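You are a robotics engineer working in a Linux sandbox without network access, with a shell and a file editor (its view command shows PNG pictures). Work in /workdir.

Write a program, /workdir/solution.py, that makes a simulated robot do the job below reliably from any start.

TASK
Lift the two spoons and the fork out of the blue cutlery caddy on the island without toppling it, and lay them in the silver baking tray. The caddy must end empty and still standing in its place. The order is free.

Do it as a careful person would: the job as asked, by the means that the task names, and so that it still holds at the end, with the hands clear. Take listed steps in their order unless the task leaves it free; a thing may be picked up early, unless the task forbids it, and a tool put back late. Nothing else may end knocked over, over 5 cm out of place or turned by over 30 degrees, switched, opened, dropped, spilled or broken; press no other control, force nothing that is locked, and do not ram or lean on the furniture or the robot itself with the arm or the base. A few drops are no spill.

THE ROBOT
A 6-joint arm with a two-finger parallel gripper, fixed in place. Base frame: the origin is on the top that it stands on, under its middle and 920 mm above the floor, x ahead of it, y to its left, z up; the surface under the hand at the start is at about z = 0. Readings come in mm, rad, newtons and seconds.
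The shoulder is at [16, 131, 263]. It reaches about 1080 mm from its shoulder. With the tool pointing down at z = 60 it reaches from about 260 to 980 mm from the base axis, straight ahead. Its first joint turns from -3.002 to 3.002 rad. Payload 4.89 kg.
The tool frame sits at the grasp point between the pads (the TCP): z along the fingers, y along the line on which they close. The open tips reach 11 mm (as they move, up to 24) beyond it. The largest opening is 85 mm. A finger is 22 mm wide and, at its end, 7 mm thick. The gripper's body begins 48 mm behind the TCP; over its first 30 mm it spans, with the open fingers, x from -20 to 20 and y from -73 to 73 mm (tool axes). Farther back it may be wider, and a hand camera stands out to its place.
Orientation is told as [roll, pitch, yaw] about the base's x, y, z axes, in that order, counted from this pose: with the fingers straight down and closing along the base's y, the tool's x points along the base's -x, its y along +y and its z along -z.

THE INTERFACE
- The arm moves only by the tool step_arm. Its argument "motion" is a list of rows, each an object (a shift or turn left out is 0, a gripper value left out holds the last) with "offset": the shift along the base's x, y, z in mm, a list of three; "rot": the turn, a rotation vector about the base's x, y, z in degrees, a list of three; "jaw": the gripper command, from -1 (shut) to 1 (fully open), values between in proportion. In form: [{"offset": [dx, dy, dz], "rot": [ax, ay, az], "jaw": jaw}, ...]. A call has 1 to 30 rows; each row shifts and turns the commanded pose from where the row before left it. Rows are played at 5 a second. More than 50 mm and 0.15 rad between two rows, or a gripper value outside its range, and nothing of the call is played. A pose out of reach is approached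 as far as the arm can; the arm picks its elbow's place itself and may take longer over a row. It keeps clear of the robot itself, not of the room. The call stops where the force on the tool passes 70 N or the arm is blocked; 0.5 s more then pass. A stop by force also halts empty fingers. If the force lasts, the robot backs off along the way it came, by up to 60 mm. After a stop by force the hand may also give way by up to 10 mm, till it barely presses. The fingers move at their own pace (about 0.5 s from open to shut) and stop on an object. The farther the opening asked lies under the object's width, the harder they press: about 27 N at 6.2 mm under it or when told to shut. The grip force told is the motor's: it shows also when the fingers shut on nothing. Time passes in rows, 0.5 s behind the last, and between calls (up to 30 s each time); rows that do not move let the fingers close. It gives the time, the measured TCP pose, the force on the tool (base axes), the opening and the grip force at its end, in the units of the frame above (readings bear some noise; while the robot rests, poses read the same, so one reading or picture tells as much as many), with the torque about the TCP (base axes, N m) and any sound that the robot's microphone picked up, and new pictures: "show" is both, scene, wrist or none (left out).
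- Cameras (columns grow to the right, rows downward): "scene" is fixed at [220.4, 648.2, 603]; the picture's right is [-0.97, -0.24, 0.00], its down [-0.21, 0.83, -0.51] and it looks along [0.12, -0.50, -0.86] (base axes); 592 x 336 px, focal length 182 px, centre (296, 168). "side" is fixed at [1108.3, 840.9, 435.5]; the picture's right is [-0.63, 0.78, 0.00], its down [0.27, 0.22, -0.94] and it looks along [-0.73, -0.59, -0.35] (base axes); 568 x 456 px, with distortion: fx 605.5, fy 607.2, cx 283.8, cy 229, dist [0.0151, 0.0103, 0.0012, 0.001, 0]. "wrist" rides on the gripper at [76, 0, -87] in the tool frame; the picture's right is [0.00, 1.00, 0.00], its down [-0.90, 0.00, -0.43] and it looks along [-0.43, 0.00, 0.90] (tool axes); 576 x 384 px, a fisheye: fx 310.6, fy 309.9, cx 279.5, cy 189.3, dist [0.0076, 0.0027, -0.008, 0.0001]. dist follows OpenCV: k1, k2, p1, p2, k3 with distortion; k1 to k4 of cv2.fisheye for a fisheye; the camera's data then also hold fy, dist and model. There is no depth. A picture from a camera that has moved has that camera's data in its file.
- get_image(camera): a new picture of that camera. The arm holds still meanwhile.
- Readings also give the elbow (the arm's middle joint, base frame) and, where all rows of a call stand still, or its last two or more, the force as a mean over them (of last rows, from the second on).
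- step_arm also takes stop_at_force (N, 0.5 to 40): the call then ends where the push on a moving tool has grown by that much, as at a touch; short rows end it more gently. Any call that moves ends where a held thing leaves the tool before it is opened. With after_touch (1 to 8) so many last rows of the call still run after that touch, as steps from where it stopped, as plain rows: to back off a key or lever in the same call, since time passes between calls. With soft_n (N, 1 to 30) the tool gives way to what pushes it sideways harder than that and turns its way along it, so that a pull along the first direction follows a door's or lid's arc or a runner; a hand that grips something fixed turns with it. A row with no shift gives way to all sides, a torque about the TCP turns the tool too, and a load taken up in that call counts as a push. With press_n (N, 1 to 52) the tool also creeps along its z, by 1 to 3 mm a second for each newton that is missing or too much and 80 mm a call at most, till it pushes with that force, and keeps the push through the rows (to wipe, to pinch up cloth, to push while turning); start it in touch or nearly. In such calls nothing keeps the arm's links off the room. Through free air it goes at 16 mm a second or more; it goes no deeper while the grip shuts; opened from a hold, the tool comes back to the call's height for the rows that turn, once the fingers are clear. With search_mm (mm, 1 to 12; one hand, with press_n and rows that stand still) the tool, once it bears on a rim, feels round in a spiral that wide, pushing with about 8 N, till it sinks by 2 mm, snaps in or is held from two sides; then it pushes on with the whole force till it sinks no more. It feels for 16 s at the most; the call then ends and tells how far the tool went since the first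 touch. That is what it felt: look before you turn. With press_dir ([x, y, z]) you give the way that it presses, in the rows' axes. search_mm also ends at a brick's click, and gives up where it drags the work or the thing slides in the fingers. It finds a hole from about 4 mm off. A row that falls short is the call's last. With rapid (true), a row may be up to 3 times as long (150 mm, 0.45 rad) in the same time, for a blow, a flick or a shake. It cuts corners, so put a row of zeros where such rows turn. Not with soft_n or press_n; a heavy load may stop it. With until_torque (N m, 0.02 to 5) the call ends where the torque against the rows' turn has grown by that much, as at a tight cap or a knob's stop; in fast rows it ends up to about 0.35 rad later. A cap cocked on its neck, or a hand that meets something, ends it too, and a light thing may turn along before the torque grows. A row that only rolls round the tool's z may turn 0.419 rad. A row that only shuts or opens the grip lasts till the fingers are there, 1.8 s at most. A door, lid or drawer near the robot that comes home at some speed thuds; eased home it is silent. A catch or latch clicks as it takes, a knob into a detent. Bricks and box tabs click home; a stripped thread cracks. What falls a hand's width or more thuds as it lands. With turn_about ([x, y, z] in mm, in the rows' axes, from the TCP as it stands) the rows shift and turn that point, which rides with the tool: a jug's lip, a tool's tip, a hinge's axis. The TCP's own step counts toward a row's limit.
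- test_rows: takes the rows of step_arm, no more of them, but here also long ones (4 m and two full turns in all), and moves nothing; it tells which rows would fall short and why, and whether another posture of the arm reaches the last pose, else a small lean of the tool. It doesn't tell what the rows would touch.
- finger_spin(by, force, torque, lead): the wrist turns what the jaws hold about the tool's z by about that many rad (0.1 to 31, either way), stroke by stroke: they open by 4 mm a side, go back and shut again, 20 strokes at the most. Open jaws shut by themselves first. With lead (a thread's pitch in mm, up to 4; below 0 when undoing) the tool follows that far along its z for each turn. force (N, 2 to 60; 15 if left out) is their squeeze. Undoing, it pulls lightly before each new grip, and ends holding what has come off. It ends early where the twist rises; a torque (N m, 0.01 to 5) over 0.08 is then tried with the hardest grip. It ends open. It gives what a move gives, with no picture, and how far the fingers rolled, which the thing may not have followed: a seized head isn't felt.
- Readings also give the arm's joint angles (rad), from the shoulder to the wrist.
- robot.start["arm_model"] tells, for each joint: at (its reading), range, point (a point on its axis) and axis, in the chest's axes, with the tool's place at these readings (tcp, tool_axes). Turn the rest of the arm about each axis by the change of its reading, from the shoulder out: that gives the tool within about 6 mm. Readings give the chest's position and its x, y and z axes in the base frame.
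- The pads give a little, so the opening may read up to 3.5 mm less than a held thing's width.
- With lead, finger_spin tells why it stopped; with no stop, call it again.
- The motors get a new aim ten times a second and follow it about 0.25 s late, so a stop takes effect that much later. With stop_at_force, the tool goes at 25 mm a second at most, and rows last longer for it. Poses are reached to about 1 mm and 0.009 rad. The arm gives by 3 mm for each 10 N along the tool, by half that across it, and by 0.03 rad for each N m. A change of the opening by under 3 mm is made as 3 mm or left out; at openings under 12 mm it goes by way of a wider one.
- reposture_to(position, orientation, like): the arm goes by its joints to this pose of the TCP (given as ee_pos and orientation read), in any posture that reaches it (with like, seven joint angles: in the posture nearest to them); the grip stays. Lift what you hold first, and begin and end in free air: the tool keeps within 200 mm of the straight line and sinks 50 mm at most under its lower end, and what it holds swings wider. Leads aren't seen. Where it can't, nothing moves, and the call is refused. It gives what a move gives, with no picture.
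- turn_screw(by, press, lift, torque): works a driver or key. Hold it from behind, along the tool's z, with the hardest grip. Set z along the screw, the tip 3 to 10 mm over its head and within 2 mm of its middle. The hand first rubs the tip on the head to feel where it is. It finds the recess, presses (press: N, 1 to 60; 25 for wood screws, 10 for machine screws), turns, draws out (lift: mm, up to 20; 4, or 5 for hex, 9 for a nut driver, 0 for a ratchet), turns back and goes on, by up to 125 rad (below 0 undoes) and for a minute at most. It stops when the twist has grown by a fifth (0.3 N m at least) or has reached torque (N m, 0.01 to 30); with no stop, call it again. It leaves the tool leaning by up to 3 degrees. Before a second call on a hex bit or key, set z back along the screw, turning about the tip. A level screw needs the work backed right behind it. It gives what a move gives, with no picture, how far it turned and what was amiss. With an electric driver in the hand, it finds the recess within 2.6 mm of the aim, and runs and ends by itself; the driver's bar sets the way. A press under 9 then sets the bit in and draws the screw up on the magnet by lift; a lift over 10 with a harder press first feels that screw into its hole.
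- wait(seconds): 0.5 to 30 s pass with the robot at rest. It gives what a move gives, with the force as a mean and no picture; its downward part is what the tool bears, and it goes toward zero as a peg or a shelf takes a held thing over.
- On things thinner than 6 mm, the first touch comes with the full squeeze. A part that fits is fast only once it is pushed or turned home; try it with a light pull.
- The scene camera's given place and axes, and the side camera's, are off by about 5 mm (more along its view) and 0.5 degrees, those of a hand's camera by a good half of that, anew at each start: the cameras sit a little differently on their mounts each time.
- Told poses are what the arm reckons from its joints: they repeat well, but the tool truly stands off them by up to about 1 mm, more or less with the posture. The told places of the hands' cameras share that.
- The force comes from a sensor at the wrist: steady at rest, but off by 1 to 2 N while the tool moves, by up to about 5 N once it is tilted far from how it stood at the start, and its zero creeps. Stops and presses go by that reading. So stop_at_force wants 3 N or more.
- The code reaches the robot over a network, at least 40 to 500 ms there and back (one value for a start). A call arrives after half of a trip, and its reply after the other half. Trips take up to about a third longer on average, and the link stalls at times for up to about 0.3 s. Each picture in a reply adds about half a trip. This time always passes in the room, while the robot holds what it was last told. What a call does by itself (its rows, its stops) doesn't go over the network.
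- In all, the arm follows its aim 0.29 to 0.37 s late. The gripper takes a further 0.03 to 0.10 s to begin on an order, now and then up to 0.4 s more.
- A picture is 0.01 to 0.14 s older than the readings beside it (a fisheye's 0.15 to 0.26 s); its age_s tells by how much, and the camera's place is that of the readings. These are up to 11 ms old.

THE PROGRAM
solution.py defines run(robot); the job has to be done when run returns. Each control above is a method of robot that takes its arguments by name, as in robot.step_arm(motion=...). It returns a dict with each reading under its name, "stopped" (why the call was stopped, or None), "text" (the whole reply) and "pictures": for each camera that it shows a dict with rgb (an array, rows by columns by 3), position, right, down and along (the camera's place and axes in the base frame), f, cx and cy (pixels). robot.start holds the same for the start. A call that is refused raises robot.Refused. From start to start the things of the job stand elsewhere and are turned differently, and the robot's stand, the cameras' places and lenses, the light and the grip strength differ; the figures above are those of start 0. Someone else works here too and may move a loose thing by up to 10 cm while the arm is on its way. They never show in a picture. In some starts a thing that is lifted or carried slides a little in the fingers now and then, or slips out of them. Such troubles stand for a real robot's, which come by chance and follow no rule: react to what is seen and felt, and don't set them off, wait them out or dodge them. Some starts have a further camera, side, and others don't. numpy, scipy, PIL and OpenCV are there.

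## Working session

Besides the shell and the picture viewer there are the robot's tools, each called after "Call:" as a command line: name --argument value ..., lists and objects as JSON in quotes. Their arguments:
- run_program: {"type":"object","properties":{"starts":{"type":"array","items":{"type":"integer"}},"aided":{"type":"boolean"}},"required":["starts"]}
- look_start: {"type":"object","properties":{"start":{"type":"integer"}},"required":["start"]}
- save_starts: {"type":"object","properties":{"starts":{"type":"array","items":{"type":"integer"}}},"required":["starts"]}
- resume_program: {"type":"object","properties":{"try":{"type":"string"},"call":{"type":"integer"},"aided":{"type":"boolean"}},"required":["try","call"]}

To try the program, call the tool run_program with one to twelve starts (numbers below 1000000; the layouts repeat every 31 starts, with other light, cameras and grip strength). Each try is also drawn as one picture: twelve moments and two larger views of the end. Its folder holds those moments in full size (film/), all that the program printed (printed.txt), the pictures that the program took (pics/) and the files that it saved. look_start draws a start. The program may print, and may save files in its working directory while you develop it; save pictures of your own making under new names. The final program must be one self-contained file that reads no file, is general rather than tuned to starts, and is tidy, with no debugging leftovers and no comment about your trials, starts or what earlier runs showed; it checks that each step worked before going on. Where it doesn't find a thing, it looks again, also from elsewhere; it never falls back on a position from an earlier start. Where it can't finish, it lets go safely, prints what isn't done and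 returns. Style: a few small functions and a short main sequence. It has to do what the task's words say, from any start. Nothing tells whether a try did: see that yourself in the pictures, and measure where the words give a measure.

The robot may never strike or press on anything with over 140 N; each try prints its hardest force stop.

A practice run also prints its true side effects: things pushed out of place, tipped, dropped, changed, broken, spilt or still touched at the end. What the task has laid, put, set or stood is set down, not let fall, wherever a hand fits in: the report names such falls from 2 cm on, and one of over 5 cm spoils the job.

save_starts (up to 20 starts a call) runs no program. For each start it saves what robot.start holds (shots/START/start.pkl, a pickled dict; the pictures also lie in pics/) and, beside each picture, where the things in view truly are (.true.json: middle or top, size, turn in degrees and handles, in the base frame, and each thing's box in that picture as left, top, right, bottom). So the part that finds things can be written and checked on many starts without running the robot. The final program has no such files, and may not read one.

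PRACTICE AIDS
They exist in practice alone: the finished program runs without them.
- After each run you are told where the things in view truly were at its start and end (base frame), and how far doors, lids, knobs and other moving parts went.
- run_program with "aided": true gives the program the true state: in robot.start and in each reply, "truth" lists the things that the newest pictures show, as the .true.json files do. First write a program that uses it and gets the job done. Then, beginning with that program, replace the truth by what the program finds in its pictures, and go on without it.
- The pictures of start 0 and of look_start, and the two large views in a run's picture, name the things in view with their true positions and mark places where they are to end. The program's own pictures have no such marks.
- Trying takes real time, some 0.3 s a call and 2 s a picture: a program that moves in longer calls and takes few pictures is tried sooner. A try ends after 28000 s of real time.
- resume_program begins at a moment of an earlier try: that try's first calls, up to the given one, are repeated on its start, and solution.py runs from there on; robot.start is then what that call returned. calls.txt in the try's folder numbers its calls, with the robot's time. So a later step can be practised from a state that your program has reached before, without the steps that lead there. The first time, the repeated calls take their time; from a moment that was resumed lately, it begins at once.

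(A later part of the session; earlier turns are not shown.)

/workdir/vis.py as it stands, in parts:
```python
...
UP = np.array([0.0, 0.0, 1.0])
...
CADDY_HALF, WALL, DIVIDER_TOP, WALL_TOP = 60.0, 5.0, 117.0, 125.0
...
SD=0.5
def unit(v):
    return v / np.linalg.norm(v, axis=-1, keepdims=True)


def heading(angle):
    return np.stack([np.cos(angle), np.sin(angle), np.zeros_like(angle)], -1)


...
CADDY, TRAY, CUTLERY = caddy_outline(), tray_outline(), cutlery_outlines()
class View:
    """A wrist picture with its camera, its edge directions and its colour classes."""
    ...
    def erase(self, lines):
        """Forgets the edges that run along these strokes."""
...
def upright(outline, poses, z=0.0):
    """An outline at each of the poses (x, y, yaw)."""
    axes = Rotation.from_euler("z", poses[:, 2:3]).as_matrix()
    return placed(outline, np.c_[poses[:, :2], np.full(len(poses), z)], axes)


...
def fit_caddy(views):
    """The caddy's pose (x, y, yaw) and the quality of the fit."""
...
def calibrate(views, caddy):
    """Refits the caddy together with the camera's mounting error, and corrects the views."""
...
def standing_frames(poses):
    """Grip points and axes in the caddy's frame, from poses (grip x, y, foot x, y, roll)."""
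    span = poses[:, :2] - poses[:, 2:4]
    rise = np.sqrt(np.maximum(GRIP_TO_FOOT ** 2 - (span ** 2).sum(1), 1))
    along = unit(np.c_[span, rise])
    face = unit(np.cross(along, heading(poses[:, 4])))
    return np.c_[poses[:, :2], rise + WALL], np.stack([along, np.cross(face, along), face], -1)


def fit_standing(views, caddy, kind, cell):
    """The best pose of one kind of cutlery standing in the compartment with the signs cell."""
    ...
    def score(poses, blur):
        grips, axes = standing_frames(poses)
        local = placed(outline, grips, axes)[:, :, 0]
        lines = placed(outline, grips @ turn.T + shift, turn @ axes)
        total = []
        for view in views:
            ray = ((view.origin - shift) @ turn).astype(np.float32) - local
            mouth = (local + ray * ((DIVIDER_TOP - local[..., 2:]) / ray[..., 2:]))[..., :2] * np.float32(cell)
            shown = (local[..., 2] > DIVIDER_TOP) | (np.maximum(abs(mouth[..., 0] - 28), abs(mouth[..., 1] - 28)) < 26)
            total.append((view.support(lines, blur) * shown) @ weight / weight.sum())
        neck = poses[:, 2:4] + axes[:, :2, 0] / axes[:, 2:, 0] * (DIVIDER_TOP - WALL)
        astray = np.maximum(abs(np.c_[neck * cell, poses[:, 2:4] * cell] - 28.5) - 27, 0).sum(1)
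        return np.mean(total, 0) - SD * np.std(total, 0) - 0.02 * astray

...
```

View /workdir/v/a.png

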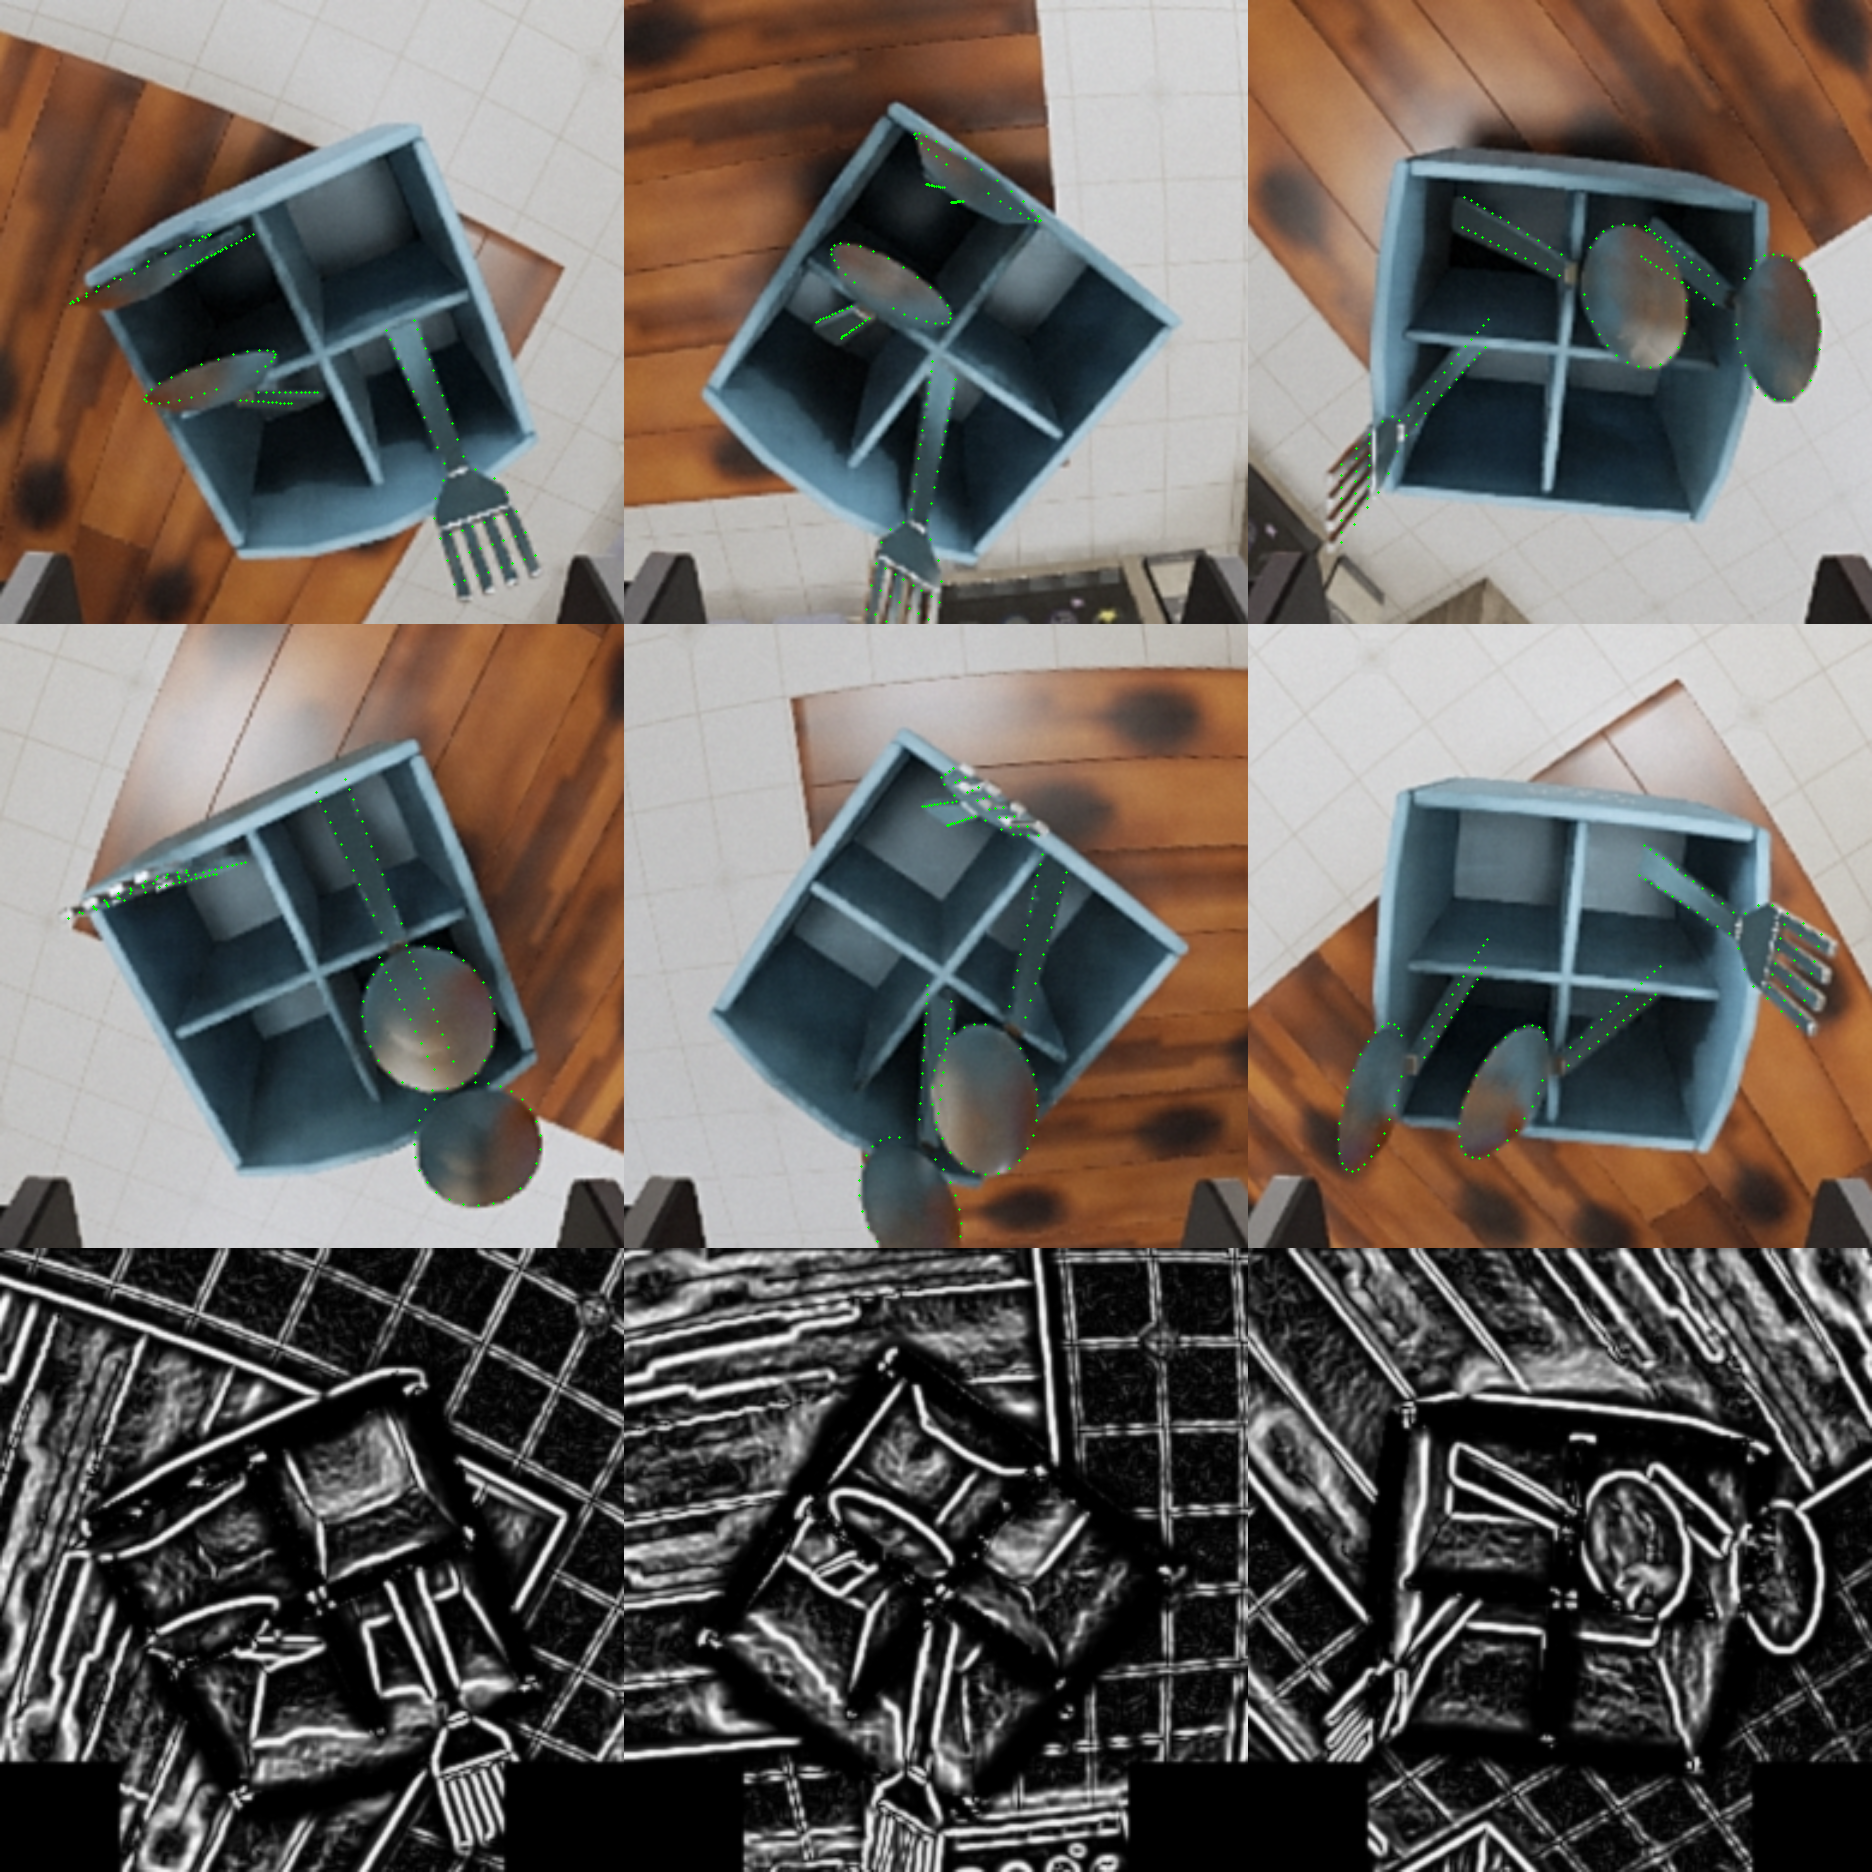

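```bash
cd /workdir; python3 - <<'E'
s=open('vis.py').read()
s=s.replace("        total = []\n","        total, facing = [], []\n")
s=s.replace("        neck = poses","""            facing.append(np.minimum(abs((unit(ray[:, 0] + local[:, 0] - grips) * axes[..., 2]).sum(1)) / FC, 1) + 0.05)
        neck = poses""")
s=s.replace("return np.mean(total, 0) - SD * np.std(total, 0) - 0.02 * astray","""mean = np.average(total, 0, facing)
        return mean - SD * np.sqrt(np.average((total - mean) ** 2, 0, facing)) - 0.02 * astray""")
s=s.replace("SD=0.5","import os\nSD=float(os.environ.get('SD',0.5));FC=float(os.environ.get('FC',0.4))").replace("rise + WALL]","rise + WALL + 1]")
open('vis.py','w').write(s)
E
cat > t1.py <<'E'
import sys,glob,pickle,time
from vis import *
cv2.setNumThreads(1)
def tr(r,n): return [t for t in r['truth'] if t['name']==n]
def tgrip(t):
    y=np.radians(t['yaw']); l=np.radians(abs(t['tilt']-90)); a=heading(y)*np.sin(l)+UP*np.cos(l)
    return np.array(t['centre'])+69*a,a,heading(y)
for f in sorted(glob.glob('runs/005_*/shots.pkl'))[:int(sys.argv[1])]:
    if '29' in f: continue
    S=pickle.load(open(f,'rb'))
    for tag in ('caddy0',):
        rs=[r for t,r in S if t==tag]
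        t0=time.time()
        V=[View(r['pictures']['wrist'],r['width']) for r in rs]
        c,q=fit_caddy(V); c,q2=calibrate(V,c); [v.erase(upright(CADDY,c[None])[0]) for v in V]; T=tr(rs[0],'cutlery caddy')[0]
        o=[f[9:-10]+f" {q2:.2f}"]; bad=[]; wrong=[]
        P=[t for t in rs[0]['truth'] if t['name'] in('spoon','fork')]
        for cell in ((1,1),(1,-1),(-1,1),(-1,-1)):
            for kind in CUTLERY:
                g,A,q=fit_standing(V,c,kind,np.array(cell))
                t=min(P,key=lambda t:np.linalg.norm(tgrip(t)[0]-g)); G,a,n=tgrip(t)
                e=g-G
                if np.linalg.norm(e)>15: bad.append(q)
                elif t['name']!=kind: wrong.append(q)
                else: o.append(f"{kind[0]}{t['tilt']} q={q:.2f} n{e@n:.1f} w{e@np.cross(UP,n):.1f} l{np.degrees(np.arccos(A[:,0]@a)):.1f} r{np.degrees(np.arcsin(A[:,1]@n)):.0f}")
        print(o[0],' | '.join(sorted(o[1:])),'bad %.2f wrong %.2f'%(max(bad+[0]),max(wrong+[0])),round(time.time()-t0,1))
E
export OMP_NUM_THREADS=1 OPENBLAS_NUM_THREADS=1
(SD=0.5 FC=0.45 python3 t1.py 12 > o1.txt &  SD=0 FC=0.6 python3 t1.py 12 > o2.txt; wait); cat o1.txt; echo; cat o2.txt
```

```text
start1 0.77 f83 q=0.73 n-0.6 w-0.1 l0.6 r2 | s113 q=0.68 n1.4 w-0.3 l0.4 r0 | s94 q=0.49 n0.4 w-0.3 l1.7 r-0 bad 0.18 wrong 0.27 8.3
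start10 0.84 f83 q=0.61 n0.5 w-0.3 l0.3 r1 | s113 q=0.66 n0.3 w1.0 l0.7 r-0 | s94 q=0.44 n0.6 w1.0 l1.4 r-0 bad 0.17 wrong 0.27 9.1
start11 0.85 f83 q=0.58 n-0.8 w0.3 l0.4 r3 | s113 q=0.65 n1.3 w0.1 l0.6 r0 | s94 q=0.46 n0.9 w-0.2 l1.6 r-1 bad 0.18 wrong 0.28 8.9
start13 0.80 f83 q=0.66 n-0.7 w0.3 l0.8 r1 | s113 q=0.63 n0.9 w0.6 l0.4 r0 | s94 q=0.51 n0.5 w0.4 l1.9 r-1 bad 0.18 wrong 0.29 9.2
start16 0.86 f83 q=0.54 n0.3 w-0.5 l1.0 r2 | s113 q=0.64 n0.6 w1.1 l0.4 r1 | s94 q=0.49 n0.0 w0.7 l0.4 r1 bad 0.24 wrong 0.29 9.2
start18 0.90 f83 q=0.54 n-0.7 w-0.5 l0.0 r0 | s113 q=0.63 n0.9 w1.1 l0.2 r0 | s94 q=0.43 n0.6 w0.5 l0.9 r-1 bad 0.25 wrong 0.27 9.1
start2 0.83 f83 q=0.57 n-0.7 w-1.1 l0.2 r4 | s113 q=0.66 n1.4 w0.3 l0.6 r0 | s94 q=0.48 n0.6 w0.6 l0.7 r-1 bad 0.19 wrong 0.30 9.1
start24 0.88 f83 q=0.64 n0.2 w0.0 l0.1 r-1 | s113 q=0.64 n0.1 w0.7 l0.5 r0 | s94 q=0.45 n0.4 w-0.1 l1.7 r-0 bad 0.18 wrong 0.30 8.9
start3 0.83 f83 q=0.54 n0.4 w-0.2 l0.2 r2 | s113 q=0.63 n0.7 w0.8 l0.2 r-0 | s94 q=0.48 n-0.4 w0.0 l0.9 r-1 bad 0.22 wrong 0.29 8.9
start5 0.83 f83 q=0.59 n-0.4 w-0.8 l0.4 r-1 | s113 q=0.63 n1.1 w-0.3 l0.3 r0 | s94 q=0.46 n0.0 w-0.4 l0.5 r-1 bad 0.19 wrong 0.30 8.8
start7 0.85 f83 q=0.57 n-0.6 w0.1 l0.5 r-1 | s113 q=0.66 n0.2 w0.3 l0.1 r0 | s94 q=0.42 n-0.2 w0.2 l1.2 r0 bad 0.16 wrong 0.28 8.9

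start1 0.77 f83 q=0.87 n-0.7 w-0.1 l0.5 r2 | s113 q=0.78 n1.4 w-0.3 l0.4 r0 | s94 q=0.59 n0.5 w-0.3 l1.8 r-1 bad 0.22 wrong 0.34 8.2
start10 0.84 f83 q=0.74 n0.6 w-0.3 l0.2 r-0 | s113 q=0.75 n0.3 w1.0 l0.3 r0 | s94 q=0.53 n0.5 w1.1 l1.3 r-1 bad 0.22 wrong 0.36 8.9
start11 0.85 f83 q=0.72 n-0.6 w0.3 l0.5 r-2 | s113 q=0.74 n1.3 w-0.0 l0.8 r-0 | s94 q=0.54 n1.1 w-0.2 l1.2 r-1 bad 0.26 wrong 0.34 8.8
start13 0.80 f83 q=0.77 n-0.4 w0.3 l0.6 r0 | s113 q=0.73 n1.0 w0.6 l0.3 r0 | s94 q=0.61 n0.6 w0.3 l2.0 r-1 bad 0.22 wrong 0.34 9.1
start16 0.86 f83 q=0.69 n0.1 w-0.3 l0.6 r2 | s113 q=0.73 n0.7 w1.2 l0.2 r0 | s94 q=0.54 n0.3 w0.7 l0.4 r-0 bad 0.23 wrong 0.33 9.0
start18 0.90 f83 q=0.68 n-0.5 w-0.5 l0.2 r-1 | s113 q=0.72 n0.9 w1.1 l0.2 r-0 | s94 q=0.52 n0.5 w0.6 l0.9 r-2 bad 0.28 wrong 0.31 9.5
start2 0.83 f83 q=0.71 n-0.6 w-1.0 l0.1 r-3 | s113 q=0.77 n1.5 w0.4 l0.4 r-0 | s94 q=0.58 n0.7 w0.7 l0.8 r-1 bad 0.23 wrong 0.34 9.7
start24 0.88 f83 q=0.76 n0.3 w-0.0 l0.2 r-0 | s113 q=0.75 n0.1 w0.9 l0.5 r-0 | s94 q=0.53 n0.4 w-0.1 l1.4 r-0 bad 0.21 wrong 0.33 9.2
start3 0.83 f83 q=0.71 n0.4 w-0.1 l0.2 r1 | s113 q=0.72 n0.7 w0.9 l0.0 r-0 | s94 q=0.59 n-0.3 w-0.2 l0.7 r-1 bad 0.27 wrong 0.34 9.3
start5 0.83 f83 q=0.74 n-0.3 w-0.8 l0.4 r1 | s113 q=0.73 n1.1 w-0.4 l0.5 r-0 | s94 q=0.56 n0.2 w-0.4 l1.4 r-1 bad 0.22 wrong 0.34 9.2
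start7 0.85 f83 q=0.71 n-0.3 w0.0 l0.5 r-2 | s113 q=0.76 n0.1 w0.4 l0.3 r-0 | s94 q=0.53 n-0.2 w0.2 l1.0 r-0 bad 0.19 wrong 0.31 9.1
```

```bash
cd /workdir; ls; cat vis.py
```

```text
aided_v1.py
geo.py
mont.py
o1.txt
o2.txt
pics
runs
shots
solution.py
start0
summ.py
t1.py
t2.py
v
vis.py
import cv2
import numpy as np
from scipy.spatial.transform import Rotation

UP = np.array([0.0, 0.0, 1.0])
RNG = np.random.default_rng(0)

# Shapes of the things, in mm.
CADDY_HALF, WALL, DIVIDER_TOP, WALL_TOP = 60.0, 5.0, 117.0, 125.0
GABLE = [(-60, 125), (-32, 141.5), (0, 148), (32, 141.5), (60, 125)]
TRAY_HALF, TRAY_TOP, TRAY_FLOOR = np.array([195.0, 135.0]), 17.0, 4.0
GRIP_TO_FOOT = 164.0
import os
SD=float(os.environ.get('SD',0.5));FC=float(os.environ.get('FC',0.4))


def unit(v):
    return v / np.linalg.norm(v, axis=-1, keepdims=True)


def heading(angle):
    return np.stack([np.cos(angle), np.sin(angle), np.zeros_like(angle)], -1)


def wrap(angle):
    return (angle + np.pi) % (2 * np.pi) - np.pi


def strokes(corners, step):
    """Cuts a polyline into short strokes: an array of (start, end) pairs."""
    cuts = []
    for a, b in zip(np.array(corners[:-1], float), np.array(corners[1:], float)):
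        points = np.linspace(a, b, max(1, round(np.linalg.norm(b - a) / step)) + 1)
        cuts += zip(points[:-1], points[1:])
    return np.array(cuts)


def caddy_outline():
    lines = []
    for side in (-1, 1):
        for out in (CADDY_HALF - 0.5, CADDY_HALF - WALL + 0.5):
            lines.append([(x, side * out, z) for x, z in GABLE])
            lines.append([(side * out, -55, WALL_TOP), (side * out, 55, WALL_TOP)])
        lines.append([(side * 1.5, -55, DIVIDER_TOP), (side * 1.5, 55, DIVIDER_TOP)])
        lines.append([(-55, side * 1.5, DIVIDER_TOP), (55, side * 1.5, DIVIDER_TOP)])
    return np.concatenate([strokes(line, 16) for line in lines])


def tray_outline():
    x, y = TRAY_HALF
    lines = [[(-x + 20, s * y, TRAY_TOP), (x - 20, s * y, TRAY_TOP)] for s in (-1, 1)]
    lines += [[(s * x, -y + 20, TRAY_TOP), (s * x, y - 20, TRAY_TOP)] for s in (-1, 1)]
    return np.concatenate([strokes(line, 20) for line in lines])


def cutlery_outlines():
    """Outlines with the origin at the grip point, x from handle to head and z through the face."""
    turn = np.linspace(-2.85, 2.85, 27)
    spoon = [np.c_[31.5 * np.cos(turn) - 5, 20 * np.sin(turn), 4 + 0 * turn]]
    fork = []
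    for s in (-1, 1):
        spoon.append([(-GRIP_TO_FOOT, 7.5 * s, -2), (-37, 3.5 * s, -2)])
        fork.append([(-GRIP_TO_FOOT, 7.5 * s, 0), (-32, 3.5 * s, 0), (-16, 12.5 * s, 0), (26, 12.5 * s, 0)])
        fork += [[(-6, y * s, 0), (26, y * s, 0)] for y in (2, 5.3, 9.2)]
    return {name: np.concatenate([strokes(line, 11) for line in lines])
            for name, lines in (("spoon", spoon), ("fork", fork))}


CADDY, TRAY, CUTLERY = caddy_outline(), tray_outline(), cutlery_outlines()


class View:
    """A wrist picture with its camera, its edge directions and its colour classes."""

    def __init__(self, picture, opening):
        self.camera = picture
        self.origin = np.array(picture["position"], np.float32)
        self.axes = np.c_[picture["right"], picture["down"], picture["along"]].astype(np.float32)
        rgb = cv2.GaussianBlur(picture["rgb"].astype(np.float32), (0, 0), 0.7)
        rows, columns = np.indices(rgb.shape[:2])
        clear = (rows < picture["cy"] + 24) | (abs(columns - picture["cx"]) < opening - 5)
        gx, gy = cv2.Sobel(rgb, -1, 1, 0) / 8, cv2.Sobel(rgb, -1, 0, 1) / 8
        contrast = cv2.GaussianBlur((gx * gx + gy * gy).sum(2), (0, 0), 2.5) + 8
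        edges = np.dstack([(gy * gy - gx * gx).sum(2), -2 * (gx * gy).sum(2)]) / contrast[..., None]
        edges /= np.maximum(1, np.linalg.norm(edges, axis=2, keepdims=True) / 1.5)
        self.set_edges(edges * clear[..., None])
        r, g, b = rgb.transpose(2, 0, 1) + 4
        teal = (g > 1.13 * r) & (b > 0.9 * g) & (g - r > 0.5 * (b - r))
        grey = np.clip((0.3 - abs(r - b) / (r + b)) / 0.08, -1, 1)
        self.colours = (np.dstack([teal, grey, clear]) * clear[..., None]).astype(np.float32)

    def set_edges(self, edges):
        self.raw = edges.astype(np.float32)
        self.edges = [cv2.GaussianBlur(self.raw, (0, 0), blur) for blur in (0.6, 1.6, 3.2)]

    def erase(self, lines):
        """Forgets the edges that run along these strokes."""
        known = np.zeros_like(self.raw)
        for u, v in zip(*self.project(lines)):
            double = 2 * np.arctan2(v[1] - v[0], u[1] - u[0])
            cv2.line(known, (round(u[0]), round(v[0])), (round(u[1]), round(v[1])), (np.cos(double).item(), np.sin(double).item()), 5)
        along = (known * self.raw).sum(2) > 0.7 * np.linalg.norm(self.raw, axis=2)
        self.set_edges(self.raw * ~along[..., None])

    def project(self, points):
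        """Fisheye pixels of base-frame points, as complex numbers."""
        cam = self.camera
        q = (points.astype(np.float32) - self.origin).reshape(-1, 3) @ self.axes
        x, y, z = q.T
        radius = np.sqrt(x * x + y * y) + np.float32(1e-6)
        angle = np.arctan2(radius, z)
        scale = angle * np.polyval(np.float32([*cam["dist"][::-1], 1]), angle * angle) / radius
        u, v = float(cam["f"]) * scale * x + float(cam["cx"]), float(cam["fy"]) * scale * y + float(cam["cy"])
        return u.reshape(points.shape[:-1]), v.reshape(points.shape[:-1])

    def colours_at(self, points):
        return cv2.remap(self.colours, *self.project(points), cv2.INTER_LINEAR)

    def support(self, lines, blur):
        """How well the picture's edges run along each stroke."""
        u, v = self.project(lines)
        du, dv = u[..., 1] - u[..., 0], v[..., 1] - v[..., 0]
        edge = cv2.remap(self.edges[blur], u[..., 0] + du / 2, v[..., 0] + dv / 2, cv2.INTER_LINEAR)
        return (edge[..., 0] * (du * du - dv * dv) + edge[..., 1] * 2 * du * dv) / (du * du + dv * dv + 4)


def placed(outline, origins, axes):
    lines = outline.reshape(-1, 3).astype(np.float32) @ axes.transpose(0, 2, 1).astype(np.float32)
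    return (lines + origins[:, None].astype(np.float32)).reshape(len(origins), -1, 2, 3)


def upright(outline, poses, z=0.0):
    """An outline at each of the poses (x, y, yaw)."""
    axes = Rotation.from_euler("z", poses[:, 2:3]).as_matrix()
    return placed(outline, np.c_[poses[:, :2], np.full(len(poses), z)], axes)


def match(views, lines, blur):
    return np.mean([view.support(lines, blur).mean(1) for view in views], 0)


def lattice(*ranges):
    return np.stack(np.meshgrid(*ranges, indexing="ij"), -1).reshape(-1, len(ranges))


def best_fit(score, guesses, step, keep=12):
    """Maximises score(poses, blur): the best guesses are refined on ever sharper edges."""
    values = np.concatenate([score(guesses[i:i + 1500], 2) for i in range(0, len(guesses), 1500)])
    poses = guesses[np.argsort(-values)[:keep]]
    for blur, size in ((2, 1), (2, .6), (1, .6), (1, .4), (1, .3), (0, .2), (0, .15), (0, .1), (0, .06)):
        shifts = RNG.normal(size=(len(poses), 48, len(step))) * step * size
        shifts[:, 0] = 0
        trials = poses[:, None] + shifts
        values = score(trials.reshape(-1, len(step)), blur).reshape(len(poses), -1)
        poses = trials[np.arange(len(poses)), values.argmax(1)]
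    return poses[values.max(1).argmax()], values.max()


def colour_map(views, z, cell=10.0):
    """Teal and grey of the plane at height z, averaged over the views, on a grid round the base."""
    ticks = np.arange(-1100, 1101, cell)
    grid = lattice(ticks, ticks, [z]).reshape(len(ticks), len(ticks), 3)
    total = sum(view.colours_at(grid) for view in views)
    seen = np.maximum(total[..., 2], 1)
    return grid[..., :2], total[..., 0] / seen, total[..., 1] / seen


def fit_caddy(views):
    """The caddy's pose (x, y, yaw) and the quality of the fit."""
    grid, teal, _ = colour_map(views, DIVIDER_TOP)
    teal = cv2.blur(teal, (11, 11)) * (np.linalg.norm(grid, axis=2) < 1000)
    x, y = grid.reshape(-1, 2)[teal.argmax()]
    near = np.arange(-48, 49, 4)
    guesses = lattice(x + near, y + near, np.radians(np.arange(0, 180, 6)))
    return best_fit(lambda p, blur: match(views, upright(CADDY, p), blur), guesses, [3, 3, 0.05])


def calibrate(views, caddy):
    """Refits the caddy together with the camera's mounting error, and corrects the views."""
    def score(poses, blur):
        lines = upright(CADDY, poses)
        return np.mean([match([view], lines - (poses[:, 3:] @ view.axes.T)[:, None, None], blur) for view in views], 0)

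    near = np.arange(-6, 7, 3.0)
    guesses = lattice([0], [0], [0, np.pi / 2], near, near, near) + np.r_[caddy, 0, 0, 0]
    pose, _ = best_fit(score, guesses, [2, 2, 0.02, 2, 2, 3])
    for view in views:
        view.origin += view.axes @ pose[3:]
    return pose[:3], min(match([view], upright(CADDY, pose[None]), 0)[0] for view in views)


def fit_tray(views):
    """The tray's pose (x, y, yaw) and the quality of the fit."""
    grid, _, grey = colour_map(views, TRAY_TOP)
    cells = lattice(np.arange(-270, 271, 10), np.arange(-270, 271, 10), [0])
    guesses = []
    for yaw in np.radians(np.arange(0, 180, 5)):
        out = (abs(cells @ np.c_[heading(yaw), heading(yaw + np.pi / 2)]) - TRAY_HALF).max(1)
        inside, ring = (out < -5) & (out > -60), (out > 5) & (out < 35)
        template = (inside / inside.sum() - ring / ring.sum()).reshape(55, 55)
        response = cv2.filter2D(grey, -1, template) * (np.linalg.norm(grid, axis=2) < 950)
        guesses += [(*xy, yaw) for xy in grid.reshape(-1, 2)[np.argsort(-response, axis=None)[:60]]]

    def score(poses, blur):
        lines = upright(TRAY, poses)
        seen = sum(view.colours_at(lines[:, :, 0])[..., 2] for view in views)
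        return (sum(view.support(lines, blur) for view in views) / np.maximum(seen, 1)).mean(1)
    return best_fit(score, np.array(guesses), [6, 6, 0.04])


def standing_frames(poses):
    """Grip points and axes in the caddy's frame, from poses (grip x, y, foot x, y, roll)."""
    span = poses[:, :2] - poses[:, 2:4]
    rise = np.sqrt(np.maximum(GRIP_TO_FOOT ** 2 - (span ** 2).sum(1), 1))
    along = unit(np.c_[span, rise])
    face = unit(np.cross(along, heading(poses[:, 4])))
    return np.c_[poses[:, :2], rise + WALL + 1], np.stack([along, np.cross(face, along), face], -1)


def fit_standing(views, caddy, kind, cell):
    """The best pose of one kind of cutlery standing in the compartment with the signs cell."""
    turn, shift = Rotation.from_euler("z", caddy[2]).as_matrix(), np.r_[caddy[:2], 0]
    outline = CUTLERY[kind]
    weight = np.where(outline[:, 0, 0] > -38, 1.0, 0.6)

    def score(poses, blur):
        grips, axes = standing_frames(poses)
        local = placed(outline, grips, axes)[:, :, 0]
        lines = placed(outline, grips @ turn.T + shift, turn @ axes)
        total, facing = [], []
        for view in views:
            ray = ((view.origin - shift) @ turn).astype(np.float32) - local
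            mouth = (local + ray * ((DIVIDER_TOP - local[..., 2:]) / ray[..., 2:]))[..., :2] * np.float32(cell)
            shown = (local[..., 2] > DIVIDER_TOP) | (np.maximum(abs(mouth[..., 0] - 28), abs(mouth[..., 1] - 28)) < 26)
            total.append((view.support(lines, blur) * shown) @ weight / weight.sum())
            facing.append(np.minimum(abs((unit(ray[:, 0] + local[:, 0] - grips) * axes[..., 2]).sum(1)) / FC, 1) + 0.05)
        neck = poses[:, 2:4] + axes[:, :2, 0] / axes[:, 2:, 0] * (DIVIDER_TOP - WALL)
        astray = np.maximum(abs(np.c_[neck * cell, poses[:, 2:4] * cell] - 28.5) - 27, 0).sum(1)
        mean = np.average(total, 0, facing)
        return mean - SD * np.sqrt(np.average((total - mean) ** 2, 0, facing)) - 0.02 * astray

    spots = lattice(*[np.arange(3, 56, 4.0)] * 2, *[[5, 20, 36, 52]] * 2, np.radians(np.arange(0, 360 if kind == "spoon" else 180, 30)))
    neck, foot = spots[:, :2] * cell, spots[:, 2:4] * cell
    grips = foot + unit(np.c_[neck - foot, np.full(len(spots), DIVIDER_TOP - WALL)])[:, :2] * GRIP_TO_FOOT
    pose, quality = best_fit(score, np.c_[grips, foot, spots[:, 4]], [2.5, 2.5, 8, 8, 0.25], keep=30)
    grips, axes = standing_frames(pose[None])
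    return turn @ grips[0] + shift, turn @ axes[0], quality
```

```bash
cd /workdir; cat aided_v1.py; cat t1.py; cat t2.py; cat mont.py; ls runs
```

```text
import numpy as np, pickle
from scipy.spatial.transform import Rotation as Rot
R0=np.diag([-1.,1,-1]); UP=np.array([0,0,1.])
def unit(v): return np.asarray(v,float)/np.linalg.norm(v)
def wrap(a): return (a+np.pi)%(2*np.pi)-np.pi
def pose(r): return np.array(r['ee_pos'],float), Rot.from_euler('xyz',r['orientation']).as_matrix()@R0
def toolR(yaw,tilt): return Rot.from_euler('ZY',[yaw,-np.radians(tilt)]).as_matrix()@R0
def split(p,R):
    ax=np.cross(-UP,R[:,2]); sw=ax/max(np.linalg.norm(ax),1e-9)*np.arccos(np.clip(-R[2,2],-1,1))
    M=Rot.from_rotvec(-sw).as_matrix()@R@R0
    az=np.arctan2(p[1],p[0])
    return np.r_[p,sw,az+wrap(np.arctan2(M[1,0],M[0,0])-az)]
class A:
    def __init__(s,robot): s.robot=robot; s.r=robot.start; s.shots=[]
    def move(s,p,R,w=None,show=None,step=45,**kw):
        q0=split(*pose(s.r)); q1=split(np.array(p,float),R)
        n=int(max(1,np.ceil(np.linalg.norm((q1-q0)[:3])/step),np.ceil((np.linalg.norm((q1-q0)[3:6])+abs(q1[6]-q0[6]))/0.14)))
        Q=np.linspace(q0,q1,n+1); Rs=Rot.from_rotvec(Q[:,3:6])*Rot.from_euler('z',Q[:,6])
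        rows=[{'offset':(Q[i+1,:3]-Q[i,:3]).tolist(),'rot':np.degrees((Rs[i+1]*Rs[i].inv()).as_rotvec()).tolist()} for i in range(n)]
        if w is not None: rows[0]['jaw']=w/42.5-1
        while rows:
            s.r=s.robot.step_arm(motion=rows[:30],**kw); rows=rows[30:]
            if s.r['stopped']: break
        p1,R1=pose(s.r)
        print('move',np.round(p),'err',np.round(p1-p,1),round(np.degrees(Rot.from_matrix(R@R1.T).magnitude()),2),s.r['stopped'],s.r['t'],s.r['joint angles'],s.r['force'],s.r['wrist_torque'],s.r['width'],s.r['finger_force'],[l for l in s.r['text'].split('\n') if 'sound' in l or 'hear' in l])
        if s.r['stopped']: print(s.r['text'])
        return s.r
    def jaw(s,w):
        s.r=s.robot.step_arm(motion=[{'jaw':w/42.5-1}]); print('jaw',w,s.r['width'],s.r['finger_force'],s.r['force'],s.r['wrist_torque'],s.r['ee_pos'])
    def truth(s,tag):
        s.r=s.robot.step_arm(motion=[{}])
        r=s.robot.get_image(camera='wrist')
        T=r['truth']; s.shots.append((tag,{**s.r,**r}))
        print('  T',tag,[(t['name'][-5:],t['centre'],t.get('yaw'),t.get('tilt')) for t in T if 'size' in t])
        return T
def run(robot):
    a=A(robot)
    try: go(a,robot)
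    finally: pickle.dump(a.shots,open('shots.pkl','wb'))
def go(a,robot):
    known={}
    def upd(T):
        for t in T:
            if t['name'] in('cutlery caddy','baking tray'): known[t['name']]=t
        return T
    upd(robot.start['truth'])
    p,R=pose(a.r); az0=np.arctan2(p[1],p[0]); a.move([p[0],p[1],400],R)
    for d in (0.7,0,-0.7):
        az=az0+d; a.move([450*np.cos(az),450*np.sin(az),500],toolR(az,0),85); upd(a.truth('survey'))
    for k in range(4):
        c=np.array(known['cutlery caddy']['centre']); az=np.arctan2(c[1],c[0])
        for d in ((-135,-75,-15,45,105,165) if k==0 else (100,0,-100)):
            a.move([c[0],c[1],270],toolR(az+np.radians(d),0),85)
            T=upd(a.truth('caddy%d'%k))
        c=np.array(known['cutlery caddy']['centre'])
        P=[t for t in T if t['name'] in('spoon','fork') and np.linalg.norm(np.array(t['centre'])-c)<90 and t['centre'][2]>60]
        if not P: break
        t=max(P,key=lambda t:t['foot_top_z'][1])
        y=np.radians(t['yaw']); lean=np.radians(abs(t['tilt']-90)); h=np.array([np.cos(y),np.sin(y),0])
        ax=h*np.sin(lean)+UP*np.cos(lean); w=np.cross(UP,h)
        if w@c<0: w=-w
        z=unit(-ax+w); x=unit(-ax-w); R=np.c_[x,np.cross(z,x),z]
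        g=np.array(t['centre'])+ax*(95-26)
        tcp=g-z*10
        a.move(tcp+ax*70,R,19); a.truth('pre')
        a.move(tcp,R,step=20,stop_at_force=4); a.truth('at')
        a.jaw(0)
        a.move(tcp+unit(ax+UP)*175,R,step=25); T=upd(a.truth('lifted'))
        tr=known['baking tray']; ty=np.radians(tr['yaw']); tc=np.array(tr['centre']); taz=np.arctan2(tc[1],tc[0])
        if abs(wrap(ty-taz))>np.pi/2: ty+=np.pi
        u=np.array([np.cos(ty),np.sin(ty),0]); v=np.cross(UP,u)
        R=Rot.from_rotvec(u*np.radians(20)).as_matrix()@toolR(ty,-38); g=tc+u*60+v*(k%3-1)*62; 
        g[2]=270; a.move(g-R[:,2]*10,R); T=upd(a.truth('over'))
        if a.r['width']<1.5: continue
        tc=np.array(known['baking tray']['centre']); g=tc+u*60+v*(k%3-1)*62
        g[2]=50; a.move(g-R[:,2]*10,R); a.truth('low')
        g[2]=15; a.move(g-R[:,2]*10,R,step=5,stop_at_force=4); a.truth('down')
        p,_=pose(a.r); a.move(p+UP*3,R,24); a.truth('open')
        g[2]=200; a.move(g-R[:,2]*10,R); a.truth('away')
    tc=np.array(known['baking tray']['centre']); az=np.arctan2(tc[1],tc[0])
    for d in (-90,0,90):
        a.move([tc[0],tc[1],230],toolR(az+np.radians(d),0),85); a.truth('tray')
import sys,glob,pickle,time
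from vis import *
cv2.setNumThreads(1)
def tr(r,n): return [t for t in r['truth'] if t['name']==n]
def tgrip(t):
    y=np.radians(t['yaw']); l=np.radians(abs(t['tilt']-90)); a=heading(y)*np.sin(l)+UP*np.cos(l)
    return np.array(t['centre'])+69*a,a,heading(y)
for f in sorted(glob.glob('runs/005_*/shots.pkl'))[:int(sys.argv[1])]:
    if '29' in f: continue
    S=pickle.load(open(f,'rb'))
    for tag in ('caddy0',):
        rs=[r for t,r in S if t==tag]
        t0=time.time()
        V=[View(r['pictures']['wrist'],r['width']) for r in rs]
        c,q=fit_caddy(V); c,q2=calibrate(V,c); [v.erase(upright(CADDY,c[None])[0]) for v in V]; T=tr(rs[0],'cutlery caddy')[0]
        o=[f[9:-10]+f" {q2:.2f}"]; bad=[]; wrong=[]
        P=[t for t in rs[0]['truth'] if t['name'] in('spoon','fork')]
        for cell in ((1,1),(1,-1),(-1,1),(-1,-1)):
            for kind in CUTLERY:
                g,A,q=fit_standing(V,c,kind,np.array(cell))
                t=min(P,key=lambda t:np.linalg.norm(tgrip(t)[0]-g)); G,a,n=tgrip(t)
                e=g-G
                if np.linalg.norm(e)>15: bad.append(q)
                elif t['name']!=kind: wrong.append(q)
                else: o.append(f"{kind[0]}{t['tilt']} q={q:.2f} n{e@n:.1f} w{e@np.cross(UP,n):.1f} l{np.degrees(np.arccos(A[:,0]@a)):.1f} r{np.degrees(np.arcsin(A[:,1]@n)):.0f}")
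        print(o[0],' | '.join(sorted(o[1:])),'bad %.2f wrong %.2f'%(max(bad+[0]),max(wrong+[0])),round(time.time()-t0,1))
import sys,glob,pickle,time
from vis import *
from mont import mont
def draw(v,L,b=(150,0,410,260),k=2.4,col=(0,255,0)):
    im=cv2.resize(cv2.cvtColor(v.camera['rgb'],cv2.COLOR_RGB2BGR)[b[1]:b[3],b[0]:b[2]],None,fx=k,fy=k,interpolation=cv2.INTER_CUBIC)
    for l in L:
        for u,w in zip(*v.project(l)):
            cv2.circle(im,(int((u.mean()-b[0]+.5)*k),int((w.mean()-b[1]+.5)*k)),1,col,-1)
    return im
if __name__=='__main__':
    S=pickle.load(open(sys.argv[1],'rb'))
    rs=[r for t,r in S if t=='caddy0']
    V=[View(r['pictures']['wrist'],r['width']) for r in rs]
    c,q=fit_caddy(V); c,q2=calibrate(V,c); [v.erase(upright(CADDY,c[None])[0]) for v in V]
    L=[]
    for cell,kind in (((1,-1),'fork'),((-1,1),'spoon'),((-1,-1),'spoon')):
        g,A,q=fit_standing(V,c,kind,np.array(cell)); L.append(placed(CUTLERY[kind],g[None],A[None])[0])
        print([round(float(v.support(L[-1][None],0)[0][:26].mean()),2) for v in V])
    mont([draw(v,L) for v in V]+[cv2.cvtColor(cv2.resize(np.clip(np.linalg.norm(v.edges[0],axis=2)*170,0,255).astype(np.uint8)[0:260,150:410],None,fx=2.4,fy=2.4),cv2.COLOR_GRAY2BGR) for v in V[:3]],3,'v/a.png')
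import sys,cv2,numpy as np
def mont(files,cols,out,scale=1.0,labels=None):
    ims=[cv2.imread(f) if isinstance(f,str) else f for f in files]
    h=max(i.shape[0] for i in ims); w=max(i.shape[1] for i in ims)
    rows=(len(ims)+cols-1)//cols
    M=np.zeros((rows*h,cols*w,3),np.uint8)
    for k,i in enumerate(ims):
        i=i.copy()
        if labels: cv2.putText(i,str(labels[k]),(4,18),0,0.6,(0,255,255),2)
        r,c=divmod(k,cols); M[r*h:r*h+i.shape[0],c*w:c*w+i.shape[1]]=i
    if scale!=1: M=cv2.resize(M,None,fx=scale,fy=scale,interpolation=cv2.INTER_AREA if scale<1 else cv2.INTER_CUBIC)
    cv2.imwrite(out,M)
if __name__=='__main__':
    out,cols,scale=sys.argv[1],int(sys.argv[2]),float(sys.argv[3])
    mont(sys.argv[4:],cols,out,scale,[f[-28:] for f in sys.argv[4:]])
003_start0
004_start0
005_start1
005_start10
005_start11
005_start13
005_start16
005_start18
005_start2
005_start24
005_start29
005_start3
005_start5
005_start7
006_start29
```

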